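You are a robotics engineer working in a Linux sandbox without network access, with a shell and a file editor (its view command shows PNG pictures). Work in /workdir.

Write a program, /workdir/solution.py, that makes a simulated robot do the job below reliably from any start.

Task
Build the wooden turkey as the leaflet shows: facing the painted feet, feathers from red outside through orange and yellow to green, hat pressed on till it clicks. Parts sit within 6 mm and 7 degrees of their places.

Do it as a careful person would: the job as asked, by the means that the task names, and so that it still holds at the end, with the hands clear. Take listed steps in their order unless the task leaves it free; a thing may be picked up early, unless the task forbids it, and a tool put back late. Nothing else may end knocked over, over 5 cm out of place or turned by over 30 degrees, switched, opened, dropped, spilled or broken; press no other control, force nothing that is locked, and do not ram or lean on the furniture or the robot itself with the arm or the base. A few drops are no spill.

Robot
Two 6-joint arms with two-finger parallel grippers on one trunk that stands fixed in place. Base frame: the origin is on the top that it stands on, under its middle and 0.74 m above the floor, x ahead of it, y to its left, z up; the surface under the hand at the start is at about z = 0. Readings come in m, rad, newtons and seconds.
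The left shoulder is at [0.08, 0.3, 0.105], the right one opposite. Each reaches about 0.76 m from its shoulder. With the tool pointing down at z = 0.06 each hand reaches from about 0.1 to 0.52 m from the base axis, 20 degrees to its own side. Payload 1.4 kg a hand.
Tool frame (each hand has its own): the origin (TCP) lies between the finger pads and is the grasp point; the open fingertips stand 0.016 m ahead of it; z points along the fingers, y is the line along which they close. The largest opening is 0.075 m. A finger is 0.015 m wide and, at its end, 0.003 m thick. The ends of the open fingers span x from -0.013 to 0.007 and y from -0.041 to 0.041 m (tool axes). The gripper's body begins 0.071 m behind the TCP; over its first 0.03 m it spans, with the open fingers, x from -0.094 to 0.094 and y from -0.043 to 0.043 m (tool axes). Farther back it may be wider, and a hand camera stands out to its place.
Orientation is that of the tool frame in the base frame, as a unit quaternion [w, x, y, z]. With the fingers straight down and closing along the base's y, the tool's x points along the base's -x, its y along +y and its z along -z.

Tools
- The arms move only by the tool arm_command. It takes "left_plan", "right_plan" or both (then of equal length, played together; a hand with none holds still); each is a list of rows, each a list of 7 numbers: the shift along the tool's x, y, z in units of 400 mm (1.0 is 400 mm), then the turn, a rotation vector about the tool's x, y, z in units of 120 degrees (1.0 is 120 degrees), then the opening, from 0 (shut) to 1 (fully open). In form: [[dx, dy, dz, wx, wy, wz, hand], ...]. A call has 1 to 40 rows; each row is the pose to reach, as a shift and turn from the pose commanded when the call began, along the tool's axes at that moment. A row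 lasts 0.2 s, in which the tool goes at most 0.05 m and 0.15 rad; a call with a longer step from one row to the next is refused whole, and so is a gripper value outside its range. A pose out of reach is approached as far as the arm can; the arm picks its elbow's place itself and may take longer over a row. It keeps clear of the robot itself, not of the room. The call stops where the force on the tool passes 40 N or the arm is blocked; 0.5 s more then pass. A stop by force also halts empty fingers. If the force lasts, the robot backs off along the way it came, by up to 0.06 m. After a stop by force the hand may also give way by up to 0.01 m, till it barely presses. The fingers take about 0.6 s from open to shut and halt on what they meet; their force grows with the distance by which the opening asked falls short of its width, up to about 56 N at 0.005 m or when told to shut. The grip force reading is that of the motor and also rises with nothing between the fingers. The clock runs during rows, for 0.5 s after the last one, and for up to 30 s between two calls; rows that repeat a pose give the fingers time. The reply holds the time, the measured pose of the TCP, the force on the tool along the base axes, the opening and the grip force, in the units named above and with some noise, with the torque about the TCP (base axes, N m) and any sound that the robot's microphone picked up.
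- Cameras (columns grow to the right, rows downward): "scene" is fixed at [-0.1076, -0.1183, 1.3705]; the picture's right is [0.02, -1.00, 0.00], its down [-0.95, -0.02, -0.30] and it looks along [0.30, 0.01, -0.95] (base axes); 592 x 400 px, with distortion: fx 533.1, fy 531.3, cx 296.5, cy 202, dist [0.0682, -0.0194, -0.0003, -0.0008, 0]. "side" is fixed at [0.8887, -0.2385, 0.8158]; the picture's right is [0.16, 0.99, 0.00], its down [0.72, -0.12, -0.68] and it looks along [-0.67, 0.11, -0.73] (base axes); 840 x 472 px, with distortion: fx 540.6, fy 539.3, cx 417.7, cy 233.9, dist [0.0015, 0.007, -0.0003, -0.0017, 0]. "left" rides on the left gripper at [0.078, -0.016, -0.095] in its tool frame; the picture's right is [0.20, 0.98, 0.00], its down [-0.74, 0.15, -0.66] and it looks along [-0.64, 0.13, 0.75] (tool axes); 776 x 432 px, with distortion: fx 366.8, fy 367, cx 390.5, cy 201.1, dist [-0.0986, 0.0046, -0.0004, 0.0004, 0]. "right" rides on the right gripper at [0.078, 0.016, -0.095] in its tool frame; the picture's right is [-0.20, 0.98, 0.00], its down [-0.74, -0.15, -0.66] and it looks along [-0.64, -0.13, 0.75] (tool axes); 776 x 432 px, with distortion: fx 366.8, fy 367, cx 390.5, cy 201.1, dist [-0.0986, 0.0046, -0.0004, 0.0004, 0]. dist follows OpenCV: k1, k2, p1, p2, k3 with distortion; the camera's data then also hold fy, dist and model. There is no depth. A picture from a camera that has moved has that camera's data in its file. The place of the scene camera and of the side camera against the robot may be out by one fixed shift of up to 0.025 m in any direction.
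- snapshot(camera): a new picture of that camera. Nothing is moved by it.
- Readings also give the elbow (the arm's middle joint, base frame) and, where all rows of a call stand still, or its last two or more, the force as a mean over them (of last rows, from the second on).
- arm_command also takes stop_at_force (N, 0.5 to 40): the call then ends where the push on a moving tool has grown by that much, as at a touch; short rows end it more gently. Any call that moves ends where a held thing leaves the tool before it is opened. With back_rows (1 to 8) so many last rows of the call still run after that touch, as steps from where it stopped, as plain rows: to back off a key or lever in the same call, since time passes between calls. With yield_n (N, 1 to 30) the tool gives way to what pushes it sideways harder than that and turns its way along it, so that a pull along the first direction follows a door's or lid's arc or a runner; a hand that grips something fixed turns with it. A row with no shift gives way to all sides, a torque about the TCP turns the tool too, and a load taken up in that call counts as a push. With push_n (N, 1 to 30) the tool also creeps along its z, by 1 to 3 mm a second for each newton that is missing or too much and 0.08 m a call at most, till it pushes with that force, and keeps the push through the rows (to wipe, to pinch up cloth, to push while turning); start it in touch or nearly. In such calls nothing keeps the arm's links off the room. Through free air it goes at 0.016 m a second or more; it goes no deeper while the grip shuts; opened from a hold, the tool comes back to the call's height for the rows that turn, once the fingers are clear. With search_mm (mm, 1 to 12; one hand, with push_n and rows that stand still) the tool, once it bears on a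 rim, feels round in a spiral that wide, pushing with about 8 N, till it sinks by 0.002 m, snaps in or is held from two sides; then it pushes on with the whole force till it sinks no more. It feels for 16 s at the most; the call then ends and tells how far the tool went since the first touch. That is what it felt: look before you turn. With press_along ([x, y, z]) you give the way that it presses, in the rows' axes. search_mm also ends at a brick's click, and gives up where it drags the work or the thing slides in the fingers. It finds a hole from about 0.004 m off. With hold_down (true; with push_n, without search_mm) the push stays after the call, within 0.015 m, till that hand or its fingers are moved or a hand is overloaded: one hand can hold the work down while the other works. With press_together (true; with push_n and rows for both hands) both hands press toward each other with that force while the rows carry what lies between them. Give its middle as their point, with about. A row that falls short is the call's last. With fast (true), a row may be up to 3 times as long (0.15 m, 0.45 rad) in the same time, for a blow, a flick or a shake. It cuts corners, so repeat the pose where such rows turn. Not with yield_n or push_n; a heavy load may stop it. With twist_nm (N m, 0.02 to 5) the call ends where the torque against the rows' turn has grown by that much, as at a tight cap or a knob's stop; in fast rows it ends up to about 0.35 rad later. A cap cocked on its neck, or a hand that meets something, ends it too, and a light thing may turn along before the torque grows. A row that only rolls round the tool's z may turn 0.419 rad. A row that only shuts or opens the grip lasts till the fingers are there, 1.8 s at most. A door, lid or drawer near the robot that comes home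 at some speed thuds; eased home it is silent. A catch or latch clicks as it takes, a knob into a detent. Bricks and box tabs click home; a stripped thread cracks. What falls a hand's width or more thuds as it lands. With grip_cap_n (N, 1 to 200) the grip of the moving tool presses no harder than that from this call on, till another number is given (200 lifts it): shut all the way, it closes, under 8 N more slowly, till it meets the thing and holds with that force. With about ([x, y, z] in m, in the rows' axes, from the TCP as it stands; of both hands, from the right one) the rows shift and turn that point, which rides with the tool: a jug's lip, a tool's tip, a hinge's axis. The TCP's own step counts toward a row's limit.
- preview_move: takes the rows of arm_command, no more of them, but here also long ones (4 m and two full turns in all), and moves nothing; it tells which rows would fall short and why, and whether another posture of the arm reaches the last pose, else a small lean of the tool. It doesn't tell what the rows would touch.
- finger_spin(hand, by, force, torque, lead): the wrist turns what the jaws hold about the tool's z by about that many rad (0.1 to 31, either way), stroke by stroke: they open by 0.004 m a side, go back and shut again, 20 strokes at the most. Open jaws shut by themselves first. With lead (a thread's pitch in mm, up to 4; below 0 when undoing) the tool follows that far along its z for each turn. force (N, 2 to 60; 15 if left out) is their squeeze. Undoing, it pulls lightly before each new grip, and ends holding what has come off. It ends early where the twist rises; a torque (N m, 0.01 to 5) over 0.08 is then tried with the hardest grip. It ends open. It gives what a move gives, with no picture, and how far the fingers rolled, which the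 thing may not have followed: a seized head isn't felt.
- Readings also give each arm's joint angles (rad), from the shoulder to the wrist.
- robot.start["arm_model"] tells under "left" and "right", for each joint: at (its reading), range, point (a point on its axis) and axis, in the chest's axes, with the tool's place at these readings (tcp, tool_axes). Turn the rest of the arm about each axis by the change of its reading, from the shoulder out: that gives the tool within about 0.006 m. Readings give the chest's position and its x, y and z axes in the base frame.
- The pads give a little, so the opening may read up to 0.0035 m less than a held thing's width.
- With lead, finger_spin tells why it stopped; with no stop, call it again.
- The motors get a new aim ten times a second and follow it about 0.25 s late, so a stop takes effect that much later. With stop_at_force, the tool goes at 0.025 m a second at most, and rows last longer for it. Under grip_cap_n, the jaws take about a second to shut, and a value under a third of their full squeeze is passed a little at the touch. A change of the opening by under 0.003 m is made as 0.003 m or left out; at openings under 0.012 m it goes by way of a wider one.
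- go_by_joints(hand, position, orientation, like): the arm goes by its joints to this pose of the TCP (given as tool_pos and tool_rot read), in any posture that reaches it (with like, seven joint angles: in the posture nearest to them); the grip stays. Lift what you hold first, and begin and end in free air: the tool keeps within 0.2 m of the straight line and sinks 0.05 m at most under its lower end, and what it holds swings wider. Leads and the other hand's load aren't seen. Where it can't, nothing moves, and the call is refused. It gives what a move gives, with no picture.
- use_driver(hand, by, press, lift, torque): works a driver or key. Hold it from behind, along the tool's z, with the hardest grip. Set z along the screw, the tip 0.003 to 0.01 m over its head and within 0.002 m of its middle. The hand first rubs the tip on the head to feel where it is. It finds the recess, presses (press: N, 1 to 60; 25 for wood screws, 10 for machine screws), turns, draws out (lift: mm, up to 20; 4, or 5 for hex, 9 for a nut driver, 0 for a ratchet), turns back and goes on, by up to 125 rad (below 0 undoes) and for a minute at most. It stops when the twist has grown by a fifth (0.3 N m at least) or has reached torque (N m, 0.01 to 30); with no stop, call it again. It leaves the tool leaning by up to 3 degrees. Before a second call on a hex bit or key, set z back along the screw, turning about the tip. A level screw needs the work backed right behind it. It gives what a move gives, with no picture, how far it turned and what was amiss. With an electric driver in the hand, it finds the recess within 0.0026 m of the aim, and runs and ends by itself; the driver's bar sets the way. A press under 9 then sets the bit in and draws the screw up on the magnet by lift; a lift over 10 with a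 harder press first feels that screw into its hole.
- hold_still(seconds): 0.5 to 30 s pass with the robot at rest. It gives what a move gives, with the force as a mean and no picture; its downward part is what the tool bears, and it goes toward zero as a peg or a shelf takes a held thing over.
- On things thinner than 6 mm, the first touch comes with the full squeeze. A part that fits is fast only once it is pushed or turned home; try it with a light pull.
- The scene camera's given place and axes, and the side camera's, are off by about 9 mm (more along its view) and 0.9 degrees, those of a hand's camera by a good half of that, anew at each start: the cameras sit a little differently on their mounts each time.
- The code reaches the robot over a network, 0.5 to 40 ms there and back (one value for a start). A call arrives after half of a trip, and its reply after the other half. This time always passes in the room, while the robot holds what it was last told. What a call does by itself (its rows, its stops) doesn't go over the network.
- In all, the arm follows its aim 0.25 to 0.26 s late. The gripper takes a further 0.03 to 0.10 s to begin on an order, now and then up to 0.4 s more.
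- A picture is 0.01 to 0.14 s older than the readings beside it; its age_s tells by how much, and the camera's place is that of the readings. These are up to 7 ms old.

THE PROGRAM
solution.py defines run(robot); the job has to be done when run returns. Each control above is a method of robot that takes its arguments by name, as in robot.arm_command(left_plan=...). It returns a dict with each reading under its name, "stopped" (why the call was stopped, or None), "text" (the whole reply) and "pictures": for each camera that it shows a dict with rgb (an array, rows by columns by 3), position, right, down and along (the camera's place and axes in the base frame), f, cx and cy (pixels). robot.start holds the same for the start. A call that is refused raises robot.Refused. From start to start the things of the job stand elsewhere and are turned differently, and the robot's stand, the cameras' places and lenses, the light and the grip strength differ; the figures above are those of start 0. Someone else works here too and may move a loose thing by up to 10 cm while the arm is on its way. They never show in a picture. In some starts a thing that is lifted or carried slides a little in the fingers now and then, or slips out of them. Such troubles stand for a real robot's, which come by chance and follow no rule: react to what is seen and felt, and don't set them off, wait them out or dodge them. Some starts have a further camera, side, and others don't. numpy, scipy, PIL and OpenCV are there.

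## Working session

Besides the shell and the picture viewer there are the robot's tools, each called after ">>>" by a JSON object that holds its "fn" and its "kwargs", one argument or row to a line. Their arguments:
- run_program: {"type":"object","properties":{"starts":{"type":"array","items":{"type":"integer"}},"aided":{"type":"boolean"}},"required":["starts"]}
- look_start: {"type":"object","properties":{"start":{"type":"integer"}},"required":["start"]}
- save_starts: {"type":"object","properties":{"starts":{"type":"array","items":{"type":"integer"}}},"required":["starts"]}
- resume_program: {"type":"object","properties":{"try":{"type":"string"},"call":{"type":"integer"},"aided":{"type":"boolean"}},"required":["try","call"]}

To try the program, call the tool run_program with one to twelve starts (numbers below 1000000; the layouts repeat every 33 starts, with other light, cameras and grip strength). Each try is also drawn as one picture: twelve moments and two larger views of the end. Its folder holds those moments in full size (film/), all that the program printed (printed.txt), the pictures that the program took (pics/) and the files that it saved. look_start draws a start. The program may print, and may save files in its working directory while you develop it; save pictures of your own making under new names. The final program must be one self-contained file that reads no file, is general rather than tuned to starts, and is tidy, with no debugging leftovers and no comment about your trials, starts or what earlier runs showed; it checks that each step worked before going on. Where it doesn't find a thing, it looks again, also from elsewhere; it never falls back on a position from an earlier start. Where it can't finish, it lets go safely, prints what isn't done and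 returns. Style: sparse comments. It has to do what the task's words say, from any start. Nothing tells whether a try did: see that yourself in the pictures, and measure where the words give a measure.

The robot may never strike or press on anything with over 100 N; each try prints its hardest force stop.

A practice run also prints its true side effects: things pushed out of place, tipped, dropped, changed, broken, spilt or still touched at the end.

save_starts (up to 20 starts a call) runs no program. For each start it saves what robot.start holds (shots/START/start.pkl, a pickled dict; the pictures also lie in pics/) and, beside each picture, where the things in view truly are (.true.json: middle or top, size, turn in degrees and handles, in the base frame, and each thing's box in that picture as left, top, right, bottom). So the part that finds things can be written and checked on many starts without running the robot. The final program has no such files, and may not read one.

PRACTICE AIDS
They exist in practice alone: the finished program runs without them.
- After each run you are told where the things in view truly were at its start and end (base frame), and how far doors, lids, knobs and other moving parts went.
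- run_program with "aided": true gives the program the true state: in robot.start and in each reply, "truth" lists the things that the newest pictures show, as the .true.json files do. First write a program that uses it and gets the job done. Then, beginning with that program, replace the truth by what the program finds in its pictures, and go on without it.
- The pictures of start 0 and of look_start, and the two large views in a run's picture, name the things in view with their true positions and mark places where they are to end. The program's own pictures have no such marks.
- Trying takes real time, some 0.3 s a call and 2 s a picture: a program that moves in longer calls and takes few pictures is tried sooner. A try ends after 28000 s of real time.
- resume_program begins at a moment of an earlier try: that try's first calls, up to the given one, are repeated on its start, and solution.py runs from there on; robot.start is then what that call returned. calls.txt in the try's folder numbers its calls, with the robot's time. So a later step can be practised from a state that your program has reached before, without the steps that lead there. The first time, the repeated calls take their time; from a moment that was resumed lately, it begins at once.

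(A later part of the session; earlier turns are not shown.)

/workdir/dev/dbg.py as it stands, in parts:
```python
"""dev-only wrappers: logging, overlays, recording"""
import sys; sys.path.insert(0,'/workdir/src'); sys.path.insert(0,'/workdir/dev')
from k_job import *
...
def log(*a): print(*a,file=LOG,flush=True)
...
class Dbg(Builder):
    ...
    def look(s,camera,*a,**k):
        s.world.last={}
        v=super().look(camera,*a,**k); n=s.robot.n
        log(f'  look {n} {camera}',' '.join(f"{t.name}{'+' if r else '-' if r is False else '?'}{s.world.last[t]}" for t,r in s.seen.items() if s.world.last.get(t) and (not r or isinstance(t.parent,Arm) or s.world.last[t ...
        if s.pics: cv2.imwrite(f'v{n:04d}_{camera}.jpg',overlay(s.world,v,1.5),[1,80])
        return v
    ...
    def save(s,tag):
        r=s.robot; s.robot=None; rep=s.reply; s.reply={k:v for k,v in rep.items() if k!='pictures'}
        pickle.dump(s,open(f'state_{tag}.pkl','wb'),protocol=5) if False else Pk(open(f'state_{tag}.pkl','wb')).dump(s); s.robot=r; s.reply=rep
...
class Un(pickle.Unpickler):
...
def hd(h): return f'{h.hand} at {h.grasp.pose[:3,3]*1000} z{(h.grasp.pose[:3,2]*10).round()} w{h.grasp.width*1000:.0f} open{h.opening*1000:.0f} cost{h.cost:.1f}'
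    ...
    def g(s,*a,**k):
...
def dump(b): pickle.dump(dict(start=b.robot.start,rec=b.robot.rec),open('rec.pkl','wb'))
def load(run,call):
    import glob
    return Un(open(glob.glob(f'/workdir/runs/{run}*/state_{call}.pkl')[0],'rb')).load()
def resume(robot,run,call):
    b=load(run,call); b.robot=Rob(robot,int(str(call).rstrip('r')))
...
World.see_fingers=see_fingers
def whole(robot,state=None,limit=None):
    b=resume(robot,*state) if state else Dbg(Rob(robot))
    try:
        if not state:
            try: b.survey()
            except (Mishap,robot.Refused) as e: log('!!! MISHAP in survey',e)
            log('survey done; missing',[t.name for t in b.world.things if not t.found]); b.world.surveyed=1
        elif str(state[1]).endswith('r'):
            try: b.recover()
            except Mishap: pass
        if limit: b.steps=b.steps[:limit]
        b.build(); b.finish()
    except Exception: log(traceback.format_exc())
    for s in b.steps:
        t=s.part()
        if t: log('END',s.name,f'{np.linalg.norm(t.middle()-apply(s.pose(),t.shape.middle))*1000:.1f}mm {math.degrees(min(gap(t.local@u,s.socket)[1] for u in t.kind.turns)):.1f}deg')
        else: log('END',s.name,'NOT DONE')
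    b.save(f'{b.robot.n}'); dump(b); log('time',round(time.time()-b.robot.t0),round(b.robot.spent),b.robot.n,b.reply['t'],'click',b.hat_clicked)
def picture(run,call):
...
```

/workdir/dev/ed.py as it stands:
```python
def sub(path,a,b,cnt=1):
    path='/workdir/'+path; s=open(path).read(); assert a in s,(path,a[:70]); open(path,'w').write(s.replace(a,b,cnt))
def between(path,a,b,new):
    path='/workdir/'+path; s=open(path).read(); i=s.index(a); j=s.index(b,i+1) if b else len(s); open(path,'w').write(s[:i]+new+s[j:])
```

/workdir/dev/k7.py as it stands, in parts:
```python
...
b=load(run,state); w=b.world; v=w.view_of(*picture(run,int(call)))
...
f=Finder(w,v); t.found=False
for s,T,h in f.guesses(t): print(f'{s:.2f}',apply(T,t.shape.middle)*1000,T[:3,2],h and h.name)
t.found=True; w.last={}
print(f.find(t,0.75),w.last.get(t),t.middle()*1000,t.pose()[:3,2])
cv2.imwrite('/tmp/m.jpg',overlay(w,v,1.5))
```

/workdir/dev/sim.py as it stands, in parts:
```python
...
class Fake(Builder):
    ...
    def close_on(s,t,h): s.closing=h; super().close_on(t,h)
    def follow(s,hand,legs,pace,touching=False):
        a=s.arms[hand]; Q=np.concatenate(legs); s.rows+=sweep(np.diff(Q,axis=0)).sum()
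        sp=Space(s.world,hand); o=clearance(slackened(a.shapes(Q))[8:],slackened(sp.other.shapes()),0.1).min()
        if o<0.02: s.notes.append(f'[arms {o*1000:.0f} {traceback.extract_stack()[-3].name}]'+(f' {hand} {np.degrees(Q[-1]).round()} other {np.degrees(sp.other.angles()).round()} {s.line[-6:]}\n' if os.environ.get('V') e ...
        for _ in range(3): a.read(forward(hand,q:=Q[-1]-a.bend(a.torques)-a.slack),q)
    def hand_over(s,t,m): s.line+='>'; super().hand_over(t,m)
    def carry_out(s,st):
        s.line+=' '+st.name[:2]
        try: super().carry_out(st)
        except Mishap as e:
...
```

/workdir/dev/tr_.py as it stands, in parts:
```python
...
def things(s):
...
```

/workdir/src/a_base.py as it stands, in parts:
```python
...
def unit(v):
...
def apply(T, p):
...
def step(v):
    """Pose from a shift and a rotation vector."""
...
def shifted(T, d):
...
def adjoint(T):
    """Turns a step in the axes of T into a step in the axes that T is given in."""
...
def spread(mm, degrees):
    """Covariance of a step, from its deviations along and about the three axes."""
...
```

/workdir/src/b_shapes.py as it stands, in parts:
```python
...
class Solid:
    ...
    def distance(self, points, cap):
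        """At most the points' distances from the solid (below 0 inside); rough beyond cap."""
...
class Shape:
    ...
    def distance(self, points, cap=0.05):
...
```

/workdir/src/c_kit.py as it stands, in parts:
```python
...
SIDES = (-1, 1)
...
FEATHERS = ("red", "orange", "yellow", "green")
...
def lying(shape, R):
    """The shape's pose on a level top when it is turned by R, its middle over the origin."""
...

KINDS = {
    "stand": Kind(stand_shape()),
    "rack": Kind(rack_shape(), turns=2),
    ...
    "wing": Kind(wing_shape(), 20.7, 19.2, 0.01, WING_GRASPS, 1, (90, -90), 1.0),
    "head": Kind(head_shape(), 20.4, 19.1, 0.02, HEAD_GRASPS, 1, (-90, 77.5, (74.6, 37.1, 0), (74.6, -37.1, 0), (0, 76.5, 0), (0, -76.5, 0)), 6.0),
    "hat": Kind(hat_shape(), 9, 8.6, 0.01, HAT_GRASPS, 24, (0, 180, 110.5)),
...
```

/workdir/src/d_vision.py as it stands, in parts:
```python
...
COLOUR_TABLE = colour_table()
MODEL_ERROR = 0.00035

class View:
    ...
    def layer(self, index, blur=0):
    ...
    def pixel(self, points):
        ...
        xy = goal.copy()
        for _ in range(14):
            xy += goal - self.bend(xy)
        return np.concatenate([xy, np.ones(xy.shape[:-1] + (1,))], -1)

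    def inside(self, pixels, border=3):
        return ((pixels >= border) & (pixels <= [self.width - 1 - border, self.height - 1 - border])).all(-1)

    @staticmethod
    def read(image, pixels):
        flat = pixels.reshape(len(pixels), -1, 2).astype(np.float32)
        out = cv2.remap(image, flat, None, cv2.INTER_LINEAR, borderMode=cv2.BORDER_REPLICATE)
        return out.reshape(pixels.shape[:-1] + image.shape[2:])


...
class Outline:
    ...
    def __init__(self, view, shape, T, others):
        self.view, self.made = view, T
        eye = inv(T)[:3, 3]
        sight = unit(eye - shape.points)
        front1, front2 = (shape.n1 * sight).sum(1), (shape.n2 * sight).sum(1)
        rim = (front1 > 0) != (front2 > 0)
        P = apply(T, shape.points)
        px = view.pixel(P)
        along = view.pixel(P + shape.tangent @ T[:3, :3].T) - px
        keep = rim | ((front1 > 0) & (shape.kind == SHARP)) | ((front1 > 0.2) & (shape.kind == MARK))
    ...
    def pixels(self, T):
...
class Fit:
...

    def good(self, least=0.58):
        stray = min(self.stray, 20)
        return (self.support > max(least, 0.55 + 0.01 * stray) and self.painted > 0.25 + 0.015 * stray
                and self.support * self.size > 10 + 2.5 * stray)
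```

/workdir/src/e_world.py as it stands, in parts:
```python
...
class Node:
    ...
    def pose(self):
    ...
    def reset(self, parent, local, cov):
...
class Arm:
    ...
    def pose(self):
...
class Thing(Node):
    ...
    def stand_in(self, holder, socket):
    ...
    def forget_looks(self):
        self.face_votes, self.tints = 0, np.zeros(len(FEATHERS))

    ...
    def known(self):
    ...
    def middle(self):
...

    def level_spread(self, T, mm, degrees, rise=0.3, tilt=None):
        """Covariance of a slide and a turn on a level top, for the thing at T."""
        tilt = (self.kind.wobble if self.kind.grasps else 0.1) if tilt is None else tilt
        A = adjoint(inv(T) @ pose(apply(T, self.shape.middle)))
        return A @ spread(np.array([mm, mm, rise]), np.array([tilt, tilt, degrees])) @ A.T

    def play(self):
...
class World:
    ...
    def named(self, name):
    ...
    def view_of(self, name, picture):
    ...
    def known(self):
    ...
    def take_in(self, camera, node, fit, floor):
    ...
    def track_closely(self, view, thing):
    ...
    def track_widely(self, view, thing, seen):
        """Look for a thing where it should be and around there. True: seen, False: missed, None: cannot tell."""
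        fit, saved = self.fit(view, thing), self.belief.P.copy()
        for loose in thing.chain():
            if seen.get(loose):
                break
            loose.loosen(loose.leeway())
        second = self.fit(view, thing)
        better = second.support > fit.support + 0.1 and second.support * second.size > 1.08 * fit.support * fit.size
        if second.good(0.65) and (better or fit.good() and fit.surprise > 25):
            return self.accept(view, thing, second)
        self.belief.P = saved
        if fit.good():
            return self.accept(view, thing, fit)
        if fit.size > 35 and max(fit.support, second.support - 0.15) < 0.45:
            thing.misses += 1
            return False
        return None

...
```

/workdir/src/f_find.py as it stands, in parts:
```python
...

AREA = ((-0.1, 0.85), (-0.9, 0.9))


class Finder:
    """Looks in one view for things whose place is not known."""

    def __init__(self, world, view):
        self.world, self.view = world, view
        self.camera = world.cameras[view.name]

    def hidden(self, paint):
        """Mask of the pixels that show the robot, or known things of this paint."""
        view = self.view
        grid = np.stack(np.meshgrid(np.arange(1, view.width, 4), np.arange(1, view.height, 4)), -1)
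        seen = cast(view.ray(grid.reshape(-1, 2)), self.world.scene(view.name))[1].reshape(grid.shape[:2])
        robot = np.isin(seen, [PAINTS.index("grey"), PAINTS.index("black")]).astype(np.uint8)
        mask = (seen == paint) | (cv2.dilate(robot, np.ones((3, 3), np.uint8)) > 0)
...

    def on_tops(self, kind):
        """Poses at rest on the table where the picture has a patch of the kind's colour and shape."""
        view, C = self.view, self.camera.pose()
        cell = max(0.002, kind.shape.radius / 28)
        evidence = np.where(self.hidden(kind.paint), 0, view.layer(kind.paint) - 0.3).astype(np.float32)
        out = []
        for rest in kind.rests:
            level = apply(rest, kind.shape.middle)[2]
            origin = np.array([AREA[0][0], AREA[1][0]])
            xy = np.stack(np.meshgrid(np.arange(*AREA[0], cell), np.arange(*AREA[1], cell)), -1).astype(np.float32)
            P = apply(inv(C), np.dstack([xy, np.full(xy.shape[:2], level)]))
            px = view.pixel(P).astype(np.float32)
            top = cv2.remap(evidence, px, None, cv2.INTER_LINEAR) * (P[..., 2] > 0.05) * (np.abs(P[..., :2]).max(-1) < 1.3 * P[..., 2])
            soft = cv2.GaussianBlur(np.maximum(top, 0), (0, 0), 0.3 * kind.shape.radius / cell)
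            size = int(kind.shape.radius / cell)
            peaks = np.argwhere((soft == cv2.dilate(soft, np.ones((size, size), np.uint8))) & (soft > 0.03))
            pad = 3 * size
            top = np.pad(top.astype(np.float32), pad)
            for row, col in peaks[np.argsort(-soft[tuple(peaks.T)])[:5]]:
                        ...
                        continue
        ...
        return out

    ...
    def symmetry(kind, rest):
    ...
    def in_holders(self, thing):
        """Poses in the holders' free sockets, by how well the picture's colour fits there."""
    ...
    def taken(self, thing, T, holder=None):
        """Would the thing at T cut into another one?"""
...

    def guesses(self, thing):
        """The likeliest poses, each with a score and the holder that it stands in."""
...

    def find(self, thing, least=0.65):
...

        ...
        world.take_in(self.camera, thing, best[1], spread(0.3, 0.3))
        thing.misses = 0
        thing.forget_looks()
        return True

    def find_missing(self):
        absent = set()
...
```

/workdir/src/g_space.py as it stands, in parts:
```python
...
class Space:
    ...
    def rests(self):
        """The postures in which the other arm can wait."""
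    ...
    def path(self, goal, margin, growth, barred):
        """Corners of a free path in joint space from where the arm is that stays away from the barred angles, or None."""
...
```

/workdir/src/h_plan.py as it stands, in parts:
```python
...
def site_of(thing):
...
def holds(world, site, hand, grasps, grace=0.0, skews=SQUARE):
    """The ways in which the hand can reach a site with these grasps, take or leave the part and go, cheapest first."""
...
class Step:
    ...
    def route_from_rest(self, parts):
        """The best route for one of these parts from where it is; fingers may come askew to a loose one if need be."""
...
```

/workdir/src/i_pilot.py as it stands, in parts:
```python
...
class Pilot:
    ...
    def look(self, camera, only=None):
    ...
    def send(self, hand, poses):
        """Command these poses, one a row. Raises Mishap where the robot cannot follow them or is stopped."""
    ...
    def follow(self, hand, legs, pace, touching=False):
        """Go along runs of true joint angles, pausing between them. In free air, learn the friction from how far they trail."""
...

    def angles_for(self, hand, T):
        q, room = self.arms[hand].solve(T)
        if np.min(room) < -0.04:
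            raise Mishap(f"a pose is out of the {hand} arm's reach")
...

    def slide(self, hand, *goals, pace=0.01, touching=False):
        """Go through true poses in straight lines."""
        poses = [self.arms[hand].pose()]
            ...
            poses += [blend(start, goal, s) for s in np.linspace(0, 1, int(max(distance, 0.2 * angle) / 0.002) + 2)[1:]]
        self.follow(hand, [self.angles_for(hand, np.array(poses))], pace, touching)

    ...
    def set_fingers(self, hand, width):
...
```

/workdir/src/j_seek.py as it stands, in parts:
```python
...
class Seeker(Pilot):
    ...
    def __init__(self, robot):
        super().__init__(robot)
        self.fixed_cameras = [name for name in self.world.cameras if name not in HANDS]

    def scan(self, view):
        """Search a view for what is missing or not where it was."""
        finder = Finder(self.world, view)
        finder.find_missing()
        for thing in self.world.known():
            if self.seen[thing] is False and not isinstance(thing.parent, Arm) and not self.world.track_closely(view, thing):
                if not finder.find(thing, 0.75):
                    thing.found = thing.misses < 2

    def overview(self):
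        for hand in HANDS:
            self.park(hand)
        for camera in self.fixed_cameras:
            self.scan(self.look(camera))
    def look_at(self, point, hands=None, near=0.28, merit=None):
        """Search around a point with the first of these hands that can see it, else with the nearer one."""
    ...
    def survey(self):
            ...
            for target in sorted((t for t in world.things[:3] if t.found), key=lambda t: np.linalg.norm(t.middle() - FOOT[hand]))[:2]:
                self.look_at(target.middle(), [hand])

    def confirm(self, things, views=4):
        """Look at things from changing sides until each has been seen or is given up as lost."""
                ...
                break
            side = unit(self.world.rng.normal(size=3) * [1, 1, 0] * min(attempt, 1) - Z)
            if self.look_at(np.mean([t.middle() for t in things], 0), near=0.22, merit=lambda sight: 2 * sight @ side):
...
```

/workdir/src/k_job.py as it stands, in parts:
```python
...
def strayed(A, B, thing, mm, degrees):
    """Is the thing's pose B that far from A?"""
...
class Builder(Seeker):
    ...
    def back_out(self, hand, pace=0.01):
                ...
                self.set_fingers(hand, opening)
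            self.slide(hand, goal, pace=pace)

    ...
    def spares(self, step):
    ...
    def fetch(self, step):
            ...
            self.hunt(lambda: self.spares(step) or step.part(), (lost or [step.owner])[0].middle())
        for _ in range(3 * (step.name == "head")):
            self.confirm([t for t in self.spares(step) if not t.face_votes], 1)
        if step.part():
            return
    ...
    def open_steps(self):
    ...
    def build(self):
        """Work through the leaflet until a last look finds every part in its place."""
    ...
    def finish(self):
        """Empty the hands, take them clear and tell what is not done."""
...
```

```bash
cd /workdir; cat > /tmp/e.py <<'E'
import sys; sys.path.insert(0,'/workdir/dev')
from ed import *
sub('src/d_vision.py',"MODEL_ERROR = 0.00035","MODEL_ERROR = 0.0003")
sub('src/d_vision.py',"""    def good(self, least=0.58):""","""    def absent(self):
        \"\"\"Are the edges missing, and not just faint against a like colour?\"\"\"
        if self.size <= 35 or self.support > 0.45:
            return False
        outline = self.outline
        inner = outline.view.read(outline.view.layer(outline.paint), outline.pixels(self.pose) - 2.5 * outline.normal)
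        return self.support < 0.15 or outline.weight @ ((inner < 0.15) & ~(outline.hits | outline.vague | outline.marks)) > 0.1 * self.size

    def good(self, least=0.58):""")
sub('src/d_vision.py',"self.view, self.made = view, T","self.view, self.made, self.paint = view, T, shape.solids[0].paint")
sub('src/e_world.py',"""        if fit.size > 35 and max(fit.support, second.support - 0.15) < 0.45:
            thing.misses += 1
            return False
""","""        thing.ill_fitting = fit.size > 80
        if fit.absent() and second.support < 0.6:
            thing.misses += 1
            return False
""")
sub('src/e_world.py',"""        thing.misses = 0
        if thing.name == "head":""","""        thing.misses, thing.ill_fitting = 0, False
        thing.looks += view.name in HANDS and fit.size > 60
        if thing.name == "head":""")
sub('src/e_world.py',"self.face_votes, self.tints = 0, np.zeros(len(FEATHERS))","self.looks, self.face_votes, self.tints, self.ill_fitting = 0, 0, np.zeros(len(FEATHERS)), False")
sub('src/e_world.py',"""    def level_spread(self, T, mm, degrees, rise=0.3, tilt=None):
        \"\"\"Covariance of a slide and a turn on a level top, for the thing at T.\"\"\"
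        tilt = (self.kind.wobble if self.kind.grasps else 0.1) if tilt is None else tilt
        A = adjoint(inv(T) @ pose(apply(T, self.shape.middle)))
        return A @ spread(np.array([mm, mm, rise]), np.array([tilt, tilt, degrees])) @ A.T
""","""    def level_spread(self, T, mm, degrees, tilt=None):
        \"\"\"Covariance of a slide and a turn on a level top, for the thing at T.\"\"\"
        tilt = tilt or (self.kind.wobble if self.kind.grasps else 0.1)
        A = adjoint(inv(T) @ pose(apply(T, self.shape.middle)))
        return A @ spread(np.array([mm, mm, max(0.3, 0.2 * tilt)]), np.array([tilt, tilt, degrees])) @ A.T
""")
sub('src/c_kit.py',"(-90, 77.5, (74.6, 37.1, 0), (74.6, -37.1, 0), (0, 76.5, 0), (0, -76.5, 0)), 6.0)","HEAD_TILTS, 6.0)")
sub('src/c_kit.py',"""KINDS = {
""","""HEAD_TILTS = (-90, 77.5) + tuple((x, way * y, 0) for x, y in ((74.6, 37.1), (49, 63), (0, 76.5)) for way in SIDES)

KINDS = {
""")
between('src/f_find.py',"    def on_tops(self, kind):","    @staticmethod",'''    def on_tops(self, kind, rests):
        """Poses in these rests, on the table or on a board, where the picture has a patch of the kind's colour and shape."""
        view, C = self.view, self.camera.pose()
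        cell = max(0.002, kind.shape.radius / 28)
        evidence = np.where(self.hidden(kind.paint), 0, view.layer(kind.paint) - 0.3).astype(np.float32)
        origin, size = np.array([AREA[0][0], AREA[1][0]]), int(kind.shape.radius / cell)
        xy = np.stack(np.meshgrid(np.arange(*AREA[0], cell), np.arange(*AREA[1], cell)), -1).astype(np.float32)
        out, pad = [], 3 * size
        for rest, raised in itertools.product(rests, (False, True) if kind.grasps and self.thorough else (False,)):
            level = apply(rest, kind.shape.middle)[2] + raised * BOARD
            P = apply(inv(C), np.dstack([xy, np.full(xy.shape[:2], level)]))
            px = view.pixel(P).astype(np.float32)
            top = cv2.remap(evidence, px, None, cv2.INTER_LINEAR) * (P[..., 2] > 0.05) * (np.abs(P[..., :2]).max(-1) < 1.3 * P[..., 2])
            soft = cv2.GaussianBlur(np.maximum(top, 0), (0, 0), 0.3 * kind.shape.radius / cell)
            peaks = np.argwhere((soft == cv2.dilate(soft, np.ones((size, size), np.uint8))) & (soft > 0.03))
            top = np.pad(top.astype(np.float32), pad)
            for row, col in peaks[np.argsort(-soft[tuple(peaks.T)])[:5]]:
                spot = origin + np.array([col, row]) * cell
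                boards = [t for t in self.world.things[:3] if t.found and t.shape.distance(apply(inv(t.pose()), [[*spot, 0.01]])) < 0.02]
                if raised and not boards:
                    continue
                for yaw in np.arange(0, 2 * math.pi / self.symmetry(kind, rest), rad(12)):
                    T = pose([*spot, boards[0].shape.corners[:, 2].max() if raised else 0], rot(Z * yaw)) @ rest
                    if kind is KINDS["leaflet"] and T[:2, 1] @ unit(spot) < 0.3:
                        continue
                    stamp = self.stamp(kind.shape, T, level, spot, cell, 2 * size)
                    scores = cv2.matchTemplate(top[row:row + 2 * pad + 1, col:col + 2 * pad + 1], stamp, cv2.TM_CCORR)
                    _, score, _, where = cv2.minMaxLoc(scores)
                    out.append((score * (1.4 if rest[2, 2] > 0.99 else 1), shifted(T, [*((np.array(where) - size) * cell), 0]), None))
        return out

''')
between('src/f_find.py',"    def guesses(self, thing):","    def find_missing",'''    def guesses(self, thing, rests):
        """The likeliest poses, each with a score and the holder that it stands in."""
        out = []
        for score, T, holder in sorted(self.in_holders(thing) + self.on_tops(thing.kind, rests), key=lambda g: -g[0]):
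            if score < 0.15 or len(out) == (10 if self.thorough else 5):
                break
            if not self.taken(thing, T, holder) and not any(d < 0.015 and a < 0.4 for d, a in (gap(T, g[1]) for g in out)):
                out.append((score, T, holder))
        return out

    def leanings(self, kind):
        """Some poses in which a part might lean on something."""
        rng = self.world.rng
        return [lying(kind.shape, rot(X * a) @ rot(Z * rng.uniform(0, 7)) @ kind.rests[rng.integers(len(kind.rests))][:3, :3])
                for a in np.linspace(0.2, 1.1, 8)]

    def suppose(self, thing, T, holder, leaning, mm, degrees):
        """Believe that the thing is about at T."""
        if holder:
            return thing.stand_in(holder, inv(holder.pose()) @ T)
        cov = thing.level_spread(T, mm, degrees, 15 * leaning)
        cov[:3, :3] += leaning * np.outer(*[0.015 * unit((inv(T) @ self.camera.pose())[:3, 3] - thing.shape.middle)] * 2)
        thing.reset(None, T, cov)

    def find(self, thing, least=0.65):
        """Search the view for a thing. Where it is not found, what was believed of it stays."""
        world, kind, finds = self.world, thing.kind, []
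        before, saved = thing.pose(), (thing.found, thing.parent, thing.local, thing.socket, world.belief.P.copy())
        for leaning in (False, True):
            if leaning and (not (self.thorough and kind.grasps and self.view.name in HANDS) or any(f[1].support > 0.85 for f in finds)):
                break
            thing.found = False
            guesses = self.guesses(thing, kind.rests + (self.leanings(kind) if leaning else []))
            thing.found = True
            for score, T, holder in guesses:
                T = T if holder else min((T @ t for t in kind.turns), key=lambda U: gap(U, before)[1])
                self.suppose(thing, T, holder, leaning, 4 + 40 * thing.shape.radius, 7)
                fit = world.fit(self.view, thing)
                if fit.good(0.8 if leaning else least) and fit.painted > least - 0.15:
                    finds.append(((fit.support + fit.painted + score) / 2 + 0.1 * bool(holder) - 0.05 * leaning, fit, T, holder, leaning))
        if not finds:
            thing.found, thing.parent, thing.local, thing.socket, world.belief.P = saved
            return False
        _, fit, *place = max(finds, key=lambda f: f[0])
        self.suppose(thing, *place, 60, 20)
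        world.take_in(self.camera, thing, fit, spread(0.3, 0.3))
        thing.misses = 0
        thing.forget_looks()
        return True

''')
sub('src/f_find.py','''    """Looks in one view for things whose place is not known."""

    def __init__(self, world, view):
        self.world, self.view = world, view
''','''    """Looks in one view for things whose place is not known; if thorough, also for parts that have fallen on others."""

    def __init__(self, world, view, thorough=True):
        self.world, self.view, self.thorough = world, view, thorough
''')
sub('src/f_find.py',"""AREA = ((-0.1, 0.85), (-0.9, 0.9))
""","""AREA = ((-0.1, 0.85), (-0.9, 0.9))
BOARD = 0.025
""")
between('src/j_seek.py',"    def scan(self, view):","    def overview",'''    def scan(self, view):
        """Search a view for what is missing or not where it was."""
        finder = Finder(self.world, view, self.surveyed)
        finder.find_missing()
        for thing in self.world.known():
            if self.seen[thing] is False and not isinstance(thing.parent, Arm) and not self.world.track_closely(view, thing):
                if not finder.find(thing, 0.75):
                    thing.found = thing.misses < 2
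            elif thing.ill_fitting and thing.parent is None and thing.kind.grasps:
                thing.ill_fitting = False
                finder.find(thing, 0.75)

''')
sub('src/j_seek.py',"""if name not in HANDS]
""","""if name not in HANDS]
        self.surveyed = False
""")
sub('src/j_seek.py',"""                self.look_at(target.middle(), [hand])
""","""                self.look_at(target.middle(), [hand])
        self.surveyed = True
""")
sub('src/j_seek.py',"* min(attempt, 1) - Z)","* (1 if attempt else 0.5) - Z)")
sub('src/k_job.py',"""        for _ in range(3 * (step.name == "head")):
            self.confirm([t for t in self.spares(step) if not t.face_votes], 1)
""","""        for _ in range(4):
            self.confirm([t for t in self.spares(step) if not t.parent and t.looks < 2 or t.name == "head" and not t.face_votes], 1)
""")
sub('src/k_job.py',"self.slide(hand, goal, pace=pace)","self.slide(hand, goal, pace=pace, roughly=True)")
sub('src/i_pilot.py',"""    def slide(self, hand, *goals, pace=0.01, touching=False):
        \"\"\"Go through true poses in straight lines.\"\"\"""","""    def slide(self, hand, *goals, pace=0.01, touching=False, roughly=False):
        \"\"\"Go through true poses in straight lines; roughly: as nearly as the joints allow.\"\"\"""")
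sub('src/i_pilot.py',"self.angles_for(hand, np.array(poses))]","self.angles_for(hand, np.array(poses), 0.12 if roughly else 0.04)]")
sub('src/i_pilot.py',"def angles_for(self, hand, T):","def angles_for(self, hand, T, allowance=0.04):")
sub('src/i_pilot.py',"np.min(room) < -0.04","np.min(room) < -allowance")
# dev
sub('dev/dbg.py',"""        v=super().look(camera,*a,**k); n=s.robot.n
""","""        old={t:(t.parent,t.local,t.found) for t in s.world.things}
        v=super().look(camera,*a,**k); n=s.robot.n
        for t,(p,T,f) in old.items():
            if f and p is t.parent and not isinstance(p,Thing) and t.name!='leaflet' and s.surveyed and strayed(T,t.local,t,4 if p else 6,6 if t.name!='hat' else 900): log(f'  SHIFT {n} {t.name} {"in hand" if p else "on table"}',(apply(t.local,t.shape.middle)-apply(T,t.shape.middle))*1000,f'{math.degrees(gap(T,t.local)[1]):.0f}deg')
""")
sub('dev/dbg.py',"""    return Un(open(glob.glob(f'/workdir/runs/{run}*/state_{call}.pkl')[0],'rb')).load()
""","""    b=Un(open((glob.glob(f'/workdir/runs/{run}/state_{call}.pkl')+glob.glob(f'/workdir/runs/{run}*/state_{call}.pkl'))[0],'rb')).load()
    b.surveyed=True
    for t in b.world.things: t.__dict__.setdefault('looks',0); t.__dict__.setdefault('ill_fitting',False)
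    return b
""")
sub('dev/S',"RENAMED|FOUND","RENAMED|SHIFT|FOUND")
sub('dev/k7.py',"f.guesses(t)","f.guesses(t,t.kind.rests)[:3]")
sub('dev/k7.py',"print(f.find(t,0.75),w.last.get(t),t.middle()*1000,t.pose()[:3,2])","t0=time.time(); print(f.find(t,0.75),re.findall(r'\\((\\d+)/',w.last.get(t,'')),t.middle()*1000,t.pose()[:3,2]*10,t.pose()[2,0],f'{time.time()-t0:.1f}s')")
E
python3 /tmp/e.py; for c in 255 271 291 ; do python3 dev/k7.py 034_start14 ${c}r $c head | tail -1; done; python3 dev/k7.py 034_start12 239r 239 head | tail -1
```

```text
True ['85', '86', '25', '48', '31', '99', '52', '53', '83', '96'] [ 104.2 -448.4   14.4] [3.8 9.1 1.4] -0.630956191936816 1.4s
True ['25', '33', '97', '23', '33', '96', '51', '29', '33', '31'] [ 109.8 -444.6   13. ] [3.7 9.1 1.7] -0.6385984201616358 1.7s
True ['27', '22', '98', '32', '97', '35', '38', '42', '24', '37'] [ 107.4 -444.5   13.2] [3.8 9.1 1.8] -0.6378524301025319 1.7s
True ['68', '69', '99', '95', '85', '65', '42', '41', '29', '23'] [ 280.8 -322.6    9.7] [-8.4  5.4  0.8] 0.41822818780294463 2.4s
```

```bash
cd /workdir; cat > /tmp/c.py <<'E'
import os,sys; os.chdir('/tmp'); sys.path.insert(0,'/workdir/dev')
from dbg import *
for run,c in (('034_start14',271),('034_start12',239)):
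  b=load(run,f'{c}r'); w=b.world; v=w.view_of(*picture(run,c)); t=w.named('head')[0]
  print(Finder(w,v).find(t,0.75))
  for hand in HANDS[1:]:
    for sk in (SQUARE,ASKEW):
        hs=holds(w,site_of(t),hand,t.kind.grasps,0,sk); print(hand,len(hs),[hd(h) for h in hs[:3]])
  p=b.steps[4].route_from_rest([t]); print(p.cost,hd(p.first),len(p.meetings))
E
python3 /tmp/c.py
```

```text
True
right 0 []
right 9 ['right at [ 0.  0. 52.] z[  2. -10.  -2.] w42 open50 cost3.1', 'right at [ 0.  0. 52.] z[ 3. -9. -4.] w42 open50 cost3.1', 'right at [-5.5  8.6 58.6] z[ 5. -7. -5.] w42 open50 cost3.5']
4.578806041563763 right at [-5.5  8.6 58.6] z[ 5. -7. -5.] w42 open50 cost3.7 0
True
right 4 ['right at [ 3.6  9.6 56.3] z[-3. -9. -4.] w42 open58 cost1.7', 'right at [ 0.   9.6 23.6] z[ 0. -7. -7.] w20 open28 cost2.4', 'right at [ 0.  10.6 20.1] z[ 0. -9. -5.] w20 open28 cost2.4']
right 81 ['right at [ 3.6  9.6 56.3] z[-3. -9. -4.] w42 open72 cost1.2', 'right at [ 3.6  9.6 56.3] z[-3. -9. -4.] w42 open58 cost1.7', 'right at [ 0.9  9.6 54.4] z[ -1. -10.  -2.] w42 open72 cost1.8']
4.8717288769196365 right at [ 0.  10.6 16.8] z[  0. -10.  -3.] w20 open28 cost2.4 1
```

```bash
cd /workdir; cat > /tmp/e.py <<'E'
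import sys; sys.path.insert(0,'/workdir/dev')
from ed import *
sub('dev/dbg.py',"def whole(robot,state=None,limit=None):","""def follow(s,hand,legs,pace,touching=False):
    arm=s.arms[hand]; todo=getattr(s,'drops',None)
    if todo and arm.held and pace>0.012 and s.steps.index(s.open_steps()[0]) in todo:
        todo.remove(s.steps.index(s.open_steps()[0])); Q=np.concatenate(legs); k=max(2,int(len(Q)*np.random.uniform(0,0.9)))
        Builder.follow(s,hand,[Q[:k]],pace); log(f'  DROPPING {arm.held.name} call {s.robot.n} at',arm.held.middle()*1000)
        s.set_fingers(hand,arm.width+0.03); s.send(hand,[s.aim[hand]]*2); s.set_fingers(hand,0)
    return Builder.follow(s,hand,legs,pace,touching)
Dbg.follow=follow
def whole(robot,state=None,limit=None,drop=0):""")
sub('dev/dbg.py',"        b.build(); b.finish()\n","""        b.drops={k for k in range(1,13) if np.random.rand()<drop}
        b.build()
        while drop and b.open_steps() and b.open_steps()[0].name not in('tail','body'):
            st=b.open_steps()[0]; log('!!! MISHAP GIVEN UP',st.name); b.steps[b.steps.index(st)].part=lambda st=st:st.owner; b.build()
        b.finish()
""")
sub('dev/dbg.py',"    b.save(f'{b.robot.n}'); dump(b)","    for s in b.steps: s.__dict__.pop('part',None)\n    b.save(f'{b.robot.n}'); dump(b)")
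sub('dev/dbg.py',"""        r=s.robot; s.robot=None;""","""        if any('part' in x.__dict__ for x in s.steps): return s.save_(tag)
        s.save_(tag)
    def save_(s,tag):
        r=s.robot; s.robot=None;""")
sub('dev/dbg.py',"b.steps[b.steps.index(st)].part=lambda st=st:st.owner;","st.part=functools.partial(getattr,st,'owner');")
sub('dev/dbg.py',"""        if any('part' in x.__dict__ for x in s.steps): return s.save_(tag)
        s.save_(tag)
    def save_(s,tag):
""","")
sub('dev/S',"RENAMED|SHIFT","DROPPING|RENAMED|SHIFT")
E
python3 /tmp/e.py; dev/stub "drop=0.4"; python3 -c "import solution"
```

```text
(no output)
```

>>> {"fn": "run_program", "kwargs": {
  "starts": [18,20,21,22,23,24]
}}

```text
start 18: the program ran to its end; ended at 1067 s after 1066 calls; force stops 0; side effects: none; picture: runs/035_start18/film.png
truly, at the start (base frame, m): turkey stand middle [0.241, -0.042, 0.013], turned 4.0 degrees; tail block middle [0.383, -0.301, 0.069], turned -88.0 degrees; turkey body middle [0.451, -0.117, 0.053], turned 159.0 degrees; turkey wing middle [0.232, -0.293, 0.032], turned 92.0 degrees; turkey wing middle [0.237, -0.402, 0.032], turned -88.0 degrees; turkey head middle [0.506, -0.547, 0.009], turned -61.0 degrees; red feather middle [0.343, 0.208, 0.076], turned -109.0 degrees; orange feather middle [0.455, 0.249, 0.076], turned -110.0 degrees; yellow feather middle [0.401, 0.102, 0.076], turned -109.0 degrees; green feather middle [0.361, 0.259, 0.076], turned -109.0 degrees; yellow feather middle [0.437, 0.204, 0.076], turned -109.0 degrees; orange feather middle [0.325, 0.157, 0.076], turned -109.0 degrees; red feather middle [0.419, 0.153, 0.076], turned -109.0 degrees; turkey hat middle [0.211, 0.234, 0.015], turned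 -164.0 degrees; parts holder middle [0.309, -0.344, 0.013], turned -88.0 degrees; feather holder middle [0.383, 0.194, 0.011], turned -109.0 degrees
truly, at the end (base frame, m): turkey stand middle [0.241, -0.042, 0.013], turned 4.0 degrees; tail block middle [0.238, 0.003, 0.069], turned 4.0 degrees; turkey body middle [0.242, -0.057, 0.065], turned -176.0 degrees; turkey wing middle [0.302, -0.053, 0.079], turned 4.0 degrees; turkey wing middle [0.182, -0.061, 0.079], turned -176.0 degrees; turkey head middle [0.242, -0.062, 0.148], turned 4.0 degrees; red feather middle [0.15, -0.004, 0.137], turned 4.0 degrees; orange feather middle [0.174, -0.002, 0.158], turned 4.0 degrees; yellow feather middle [0.203, 0.0, 0.172], turned -176.0 degrees; green feather middle [0.238, 0.002, 0.177], turned -174.0 degrees; yellow feather middle [0.272, 0.006, 0.172], turned -176.0 degrees; orange feather middle [0.301, 0.008, 0.158], turned 4.0 degrees; red feather middle [0.325, 0.01, 0.137], turned -176.0 degrees; turkey hat middle [0.242, -0.057, 0.205], turned -162.0 degrees; parts holder middle [0.309, -0.344, 0.013], turned -88.0 degrees; feather holder middle [0.383, 0.195, 0.011], turned -109.0 degrees
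wing: the wing has slipped out of the fingers
wing: the wing has slipped out of the fingers
head: the head has slipped out of the fingers
red: the red has slipped out of the fingers
orange: the orange has slipped out of the fingers
The turkey is built.

start 20: the program ran to its end; ended at 161 s after 138 calls; force stops 0; side effects: none; picture: runs/035_start20/film.png
truly, at the start (base frame, m): turkey stand middle [0.274, -0.159, 0.013], turned -79.0 degrees; tail block middle [0.414, -0.502, 0.069], turned -89.0 degrees; turkey body middle [0.193, -0.412, 0.053], turned -88.0 degrees; turkey wing middle [0.264, -0.489, 0.032], turned 91.0 degrees; turkey wing middle [0.266, -0.598, 0.032], turned -89.0 degrees; turkey head middle [0.113, -0.529, 0.009], turned -159.0 degrees; red feather middle [0.148, 0.133, 0.076], turned -97.0 degrees; orange feather middle [0.247, 0.202, 0.076], turned -97.0 degrees; yellow feather middle [0.227, 0.042, 0.076], turned -97.0 degrees; green feather middle [0.155, 0.187, 0.076], turned -97.0 degrees; yellow feather middle [0.241, 0.149, 0.076], turned -97.0 degrees; orange feather middle [0.142, 0.079, 0.076], turned -97.0 degrees; red feather middle [0.234, 0.095, 0.076], turned -97.0 degrees; turkey hat middle [0.418, 0.039, 0.015], turned 101.0 degrees; turkey leaflet middle [0.604, -0.177, 0.133], turned -83.0 degrees; feather holder middle [0.19, 0.128, 0.011], turned -97.0 degrees
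truly, at the end (base frame, m): turkey stand middle [0.274, -0.159, 0.013], turned -79.0 degrees; tail block middle [0.318, -0.15, 0.069], turned 101.0 degrees; turkey body middle [0.27, -0.407, 0.038], turned -91.0 degrees; turkey wing middle [0.268, -0.49, 0.032], turned 81.0 degrees; turkey wing middle [0.266, -0.598, 0.032], turned -89.0 degrees; turkey head middle [0.113, -0.529, 0.009], turned -159.0 degrees; red feather middle [0.148, 0.133, 0.076], turned -97.0 degrees; orange feather middle [0.247, 0.202, 0.076], turned -97.0 degrees; yellow feather middle [0.227, 0.042, 0.076], turned -97.0 degrees; green feather middle [0.155, 0.187, 0.076], turned -97.0 degrees; yellow feather middle [0.241, 0.149, 0.076], turned -97.0 degrees; orange feather middle [0.142, 0.079, 0.076], turned -97.0 degrees; red feather middle [0.234, 0.095, 0.076], turned -97.0 degrees; turkey hat middle [0.418, 0.039, 0.015], turned 101.0 degrees; feather holder middle [0.19, 0.128, 0.011], turned -97.0 degrees; parts holder middle [0.34, -0.543, 0.013], turned -89.0 degrees
body: the body has slipped out of the fingers
body: no way is found to set in the body
body: no way is found to set in the body
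body: no way is found to set in the body
body: no way is found to set in the body
body: no way is found to set in the body
body: no way is found to set in the body
body: no way is found to set in the body
body: no way is found to set in the body
body: no way is found to set in the body
body: no way is found to set in the body
Not done: body, wing, wing, head, hat, red, red, orange, orange, yellow, yellow, green, the hat's click

start 21: the program ran to its end; ended at 1320 s after 1148 calls; force stops 0; side effects: none; picture: runs/035_start21/film.png
truly, at the start (base frame, m): turkey stand middle [0.287, -0.127, 0.013], turned -83.0 degrees; tail block middle [0.446, -0.44, 0.069], turned -89.0 degrees; turkey body middle [0.2, -0.541, 0.053], turned 77.0 degrees; turkey wing middle [0.296, -0.428, 0.032], turned 91.0 degrees; turkey wing middle [0.298, -0.537, 0.032], turned -89.0 degrees; turkey head middle [0.173, -0.28, 0.009], turned 91.0 degrees; red feather middle [0.3, 0.17, 0.076], turned -104.0 degrees; orange feather middle [0.407, 0.227, 0.076], turned -104.0 degrees; yellow feather middle [0.368, 0.07, 0.076], turned -104.0 degrees; green feather middle [0.313, 0.222, 0.076], turned -104.0 degrees; yellow feather middle [0.394, 0.174, 0.076], turned -104.0 degrees; orange feather middle [0.287, 0.117, 0.076], turned -104.0 degrees; red feather middle [0.381, 0.122, 0.076], turned -104.0 degrees; turkey hat middle [0.097, 0.0, 0.015], turned 127.0 degrees; feather holder middle [0.341, 0.16, 0.011], turned -104.0 degrees; parts holder middle [0.372, -0.481, 0.013], turned -89.0 degrees
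truly, at the end (base frame, m): turkey stand middle [0.287, -0.127, 0.013], turned -83.0 degrees; tail block middle [0.332, -0.122, 0.069], turned 97.0 degrees; turkey body middle [0.273, -0.129, 0.065], turned -83.0 degrees; turkey wing middle [0.265, -0.069, 0.079], turned 97.0 degrees; turkey wing middle [0.279, -0.189, 0.079], turned -83.0 degrees; turkey head middle [0.268, -0.13, 0.148], turned -84.0 degrees; red feather middle [0.321, -0.035, 0.137], turned -83.0 degrees; orange feather middle [0.324, -0.059, 0.158], turned -83.0 degrees; yellow feather middle [0.334, -0.157, 0.172], turned -83.0 degrees; green feather middle [0.332, -0.123, 0.177], turned -84.0 degrees; yellow feather middle [0.327, -0.088, 0.172], turned -83.0 degrees; orange feather middle [0.339, -0.186, 0.158], turned 97.0 degrees; red feather middle [0.42, 0.078, 0.003], turned -35.0 degrees; turkey hat middle [0.273, -0.129, 0.205], turned -149.0 degrees; feather holder middle [0.341, 0.16, 0.011], turned -104.0 degrees; parts holder middle [0.372, -0.481, 0.013], turned -89.0 degrees
wing: the wing or its place has shifted
wing: the wing does not go home
wing: the wing does not go home
wing: the wing does not go home
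wing: the wing does not go home
wing: the wing does not go home
wing: the wing does not go home
wing: the wing does not go home
red: the red has slipped out of the fingers
red: no way is found to set in the red
red: no way is found to set in the red
red: no way is found to set in the red
red: no way is found to set in the red
red: no way is found to set in the red
red: no way is found to set in the red
red: no way is found to set in the red
red: no way is found to set in the red
red: no way is found to set in the red
red: no way is found to set in the red
orange: the orange has slipped out of the fingers
The turkey is built.

start 22: the program ran to its end; ended at 1843 s after 1378 calls; force stops 0; side effects: none; picture: runs/035_start22/film.png
truly, at the start (base frame, m): turkey stand middle [0.324, -0.143, 0.013], turned -81.0 degrees; tail block middle [0.339, -0.437, 0.069], turned -69.0 degrees; turkey body middle [0.517, -0.573, 0.053], turned -90.0 degrees; turkey wing middle [0.194, -0.476, 0.032], turned 111.0 degrees; turkey wing middle [0.233, -0.578, 0.032], turned -69.0 degrees; turkey head middle [0.338, -0.317, 0.009], turned -79.0 degrees; red feather middle [0.249, 0.184, 0.076], turned -112.0 degrees; orange feather middle [0.363, 0.225, 0.076], turned -112.0 degrees; yellow feather middle [0.301, 0.075, 0.076], turned -112.0 degrees; green feather middle [0.268, 0.229, 0.076], turned -112.0 degrees; yellow feather middle [0.342, 0.175, 0.076], turned -112.0 degrees; orange feather middle [0.229, 0.134, 0.076], turned -112.0 degrees; red feather middle [0.322, 0.125, 0.076], turned -112.0 degrees; turkey hat middle [0.082, -0.146, 0.015], turned 118.0 degrees; feather holder middle [0.288, 0.168, 0.011], turned -112.0 degrees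; parts holder middle [0.283, -0.501, 0.013], turned -69.0 degrees
truly, at the end (base frame, m): turkey stand middle [0.324, -0.145, 0.013], turned -82.0 degrees; tail block middle [0.369, -0.138, 0.069], turned 98.0 degrees; turkey body middle [0.31, -0.147, 0.065], turned 98.0 degrees; turkey wing middle [0.302, -0.087, 0.079], turned 98.0 degrees; turkey wing middle [0.318, -0.207, 0.079], turned -82.0 degrees; turkey head middle [0.305, -0.148, 0.148], turned -82.0 degrees; red feather middle [0.382, -0.225, 0.137], turned 98.0 degrees; orange feather middle [0.377, -0.201, 0.158], turned 98.0 degrees; yellow feather middle [0.373, -0.172, 0.172], turned -82.0 degrees; green feather middle [0.369, -0.138, 0.177], turned -83.0 degrees; yellow feather middle [0.364, -0.104, 0.172], turned -82.0 degrees; orange feather middle [0.359, -0.075, 0.158], turned -82.0 degrees; red feather middle [0.356, -0.051, 0.137], turned -82.0 degrees; turkey hat middle [0.31, -0.147, 0.205], turned 175.0 degrees; feather holder middle [0.288, 0.168, 0.011], turned -112.0 degrees; parts holder middle [0.284, -0.501, 0.013], turned -69.0 degrees
body: the body or its place has shifted
hat: the right arm cannot follow the way planned
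hat: the hat is not as it was thought to be
hat: the hat has slipped out of the fingers
orange: the orange has slipped out of the fingers
orange: the right arm was stopped: stopped in row 3 (right hand): the held thing left the tool; the commanded pose is now the measured one
orange: the right arm was stopped: stopped in row 3 (right hand): the held thing left the tool; the commanded pose is now the measured one
orange: the orange is not as it was thought to be
orange: the orange is not as it was thought to be
The turkey is built.

start 23: the program ran to its end; ended at 1254 s after 1106 calls; force stops 0; side effects: none; picture: runs/035_start23/film.png
truly, at the start (base frame, m): turkey stand middle [0.319, -0.166, 0.013], turned 166.0 degrees; tail block middle [0.444, -0.527, 0.069], turned -107.0 degrees; turkey body middle [0.365, -0.706, 0.054], turned 71.0 degrees; turkey wing middle [0.305, -0.468, 0.032], turned 73.0 degrees; turkey wing middle [0.272, -0.572, 0.032], turned -107.0 degrees; turkey head middle [0.169, -0.559, 0.009], turned -113.0 degrees; red feather middle [0.317, 0.059, 0.076], turned -52.0 degrees; orange feather middle [0.339, 0.178, 0.076], turned -52.0 degrees; yellow feather middle [0.438, 0.05, 0.076], turned -52.0 degrees; green feather middle [0.284, 0.101, 0.076], turned -52.0 degrees; yellow feather middle [0.372, 0.135, 0.076], turned -52.0 degrees; orange feather middle [0.35, 0.016, 0.076], turned -52.0 degrees; red feather middle [0.405, 0.092, 0.076], turned -52.0 degrees; turkey hat middle [0.134, -0.36, 0.015], turned 98.0 degrees; turkey leaflet middle [0.621, -0.263, 0.133], turned -90.0 degrees; feather holder middle [0.351, 0.085, 0.011], turned -52.0 degrees
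truly, at the end (base frame, m): turkey stand middle [0.319, -0.166, 0.013], turned 166.0 degrees; tail block middle [0.308, -0.21, 0.069], turned -14.0 degrees; turkey body middle [0.322, -0.151, 0.065], turned 168.0 degrees; turkey wing middle [0.381, -0.165, 0.079], turned -12.0 degrees; turkey wing middle [0.263, -0.138, 0.079], turned 168.0 degrees; turkey head middle [0.324, -0.147, 0.148], turned 167.0 degrees; red feather middle [0.223, -0.188, 0.137], turned -14.0 degrees; orange feather middle [0.246, -0.195, 0.158], turned -14.0 degrees; yellow feather middle [0.342, -0.218, 0.172], turned 166.0 degrees; green feather middle [0.309, -0.207, 0.177], turned -14.0 degrees; yellow feather middle [0.274, -0.204, 0.172], turned -14.0 degrees; orange feather middle [0.37, -0.225, 0.158], turned 166.0 degrees; red feather middle [0.394, -0.231, 0.137], turned 166.0 degrees; turkey hat middle [0.322, -0.152, 0.205], turned -160.0 degrees; feather holder middle [0.351, 0.085, 0.011], turned -52.0 degrees; parts holder middle [0.36, -0.543, 0.013], turned -107.0 degrees
wing: the wing has slipped out of the fingers
wing: the fingers shut to 0 mm on the wing
wing: the fingers shut to 0 mm on the wing
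hat: the hat has slipped out of the fingers
red: the red has slipped out of the fingers
red: no way is found to set in the red
red: no way is found to set in the red
red: no way is found to set in the red
red: the red is not as it was thought to be
orange: the orange has slipped out of the fingers
green: the green has slipped out of the fingers
The turkey is built.

start 24: the program ran to its end; ended at 663 s after 380 calls; force stops 0; side effects: none; picture: runs/035_start24/film.png
truly, at the start (base frame, m): turkey stand middle [0.306, -0.242, 0.013], turned -90.0 degrees; tail block middle [0.392, -0.464, 0.069], turned -91.0 degrees; turkey body middle [0.161, -0.518, 0.053], turned 75.0 degrees; turkey wing middle [0.243, -0.447, 0.032], turned 89.0 degrees; turkey wing middle [0.241, -0.556, 0.032], turned -91.0 degrees; turkey head middle [0.495, -0.515, 0.009], turned -164.0 degrees; red feather middle [0.207, 0.065, 0.076], turned -83.0 degrees; orange feather middle [0.286, 0.156, 0.076], turned -83.0 degrees; yellow feather middle [0.306, -0.005, 0.076], turned -83.0 degrees; green feather middle [0.2, 0.119, 0.076], turned -83.0 degrees; yellow feather middle [0.293, 0.103, 0.076], turned -83.0 degrees; orange feather middle [0.213, 0.011, 0.076], turned -83.0 degrees; red feather middle [0.299, 0.049, 0.076], turned -83.0 degrees; turkey hat middle [0.125, -0.091, 0.015], turned 48.0 degrees; turkey leaflet middle [0.579, -0.17, 0.133], turned -82.0 degrees; parts holder middle [0.317, -0.503, 0.013], turned -91.0 degrees
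truly, at the end (base frame, m): turkey stand middle [0.306, -0.242, 0.013], turned -90.0 degrees; tail block middle [0.351, -0.242, 0.069], turned 90.0 degrees; turkey body middle [0.19, -0.549, 0.041], turned 85.0 degrees; turkey wing middle [0.243, -0.447, 0.032], turned 89.0 degrees; turkey wing middle [0.242, -0.557, 0.032], turned -91.0 degrees; turkey head middle [0.495, -0.515, 0.009], turned -164.0 degrees; red feather middle [0.207, 0.065, 0.076], turned -83.0 degrees; orange feather middle [0.286, 0.156, 0.076], turned -83.0 degrees; yellow feather middle [0.306, -0.005, 0.076], turned -83.0 degrees; green feather middle [0.2, 0.119, 0.076], turned -83.0 degrees; yellow feather middle [0.293, 0.103, 0.076], turned -83.0 degrees; orange feather middle [0.213, 0.011, 0.076], turned -83.0 degrees; red feather middle [0.299, 0.049, 0.076], turned -83.0 degrees; turkey hat middle [0.125, -0.091, 0.015], turned 48.0 degrees; parts holder middle [0.317, -0.503, 0.013], turned -91.0 degrees; feather holder middle [0.249, 0.07, 0.011], turned -83.0 degrees
body: the body has slipped out of the fingers
body: the body is not found
body: the body is not as it was thought to be
body: the body is not found
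body: the body is not found
Not done: body, wing, wing, head, hat, red, red, orange, orange, yellow, yellow, green, the hat's click
```

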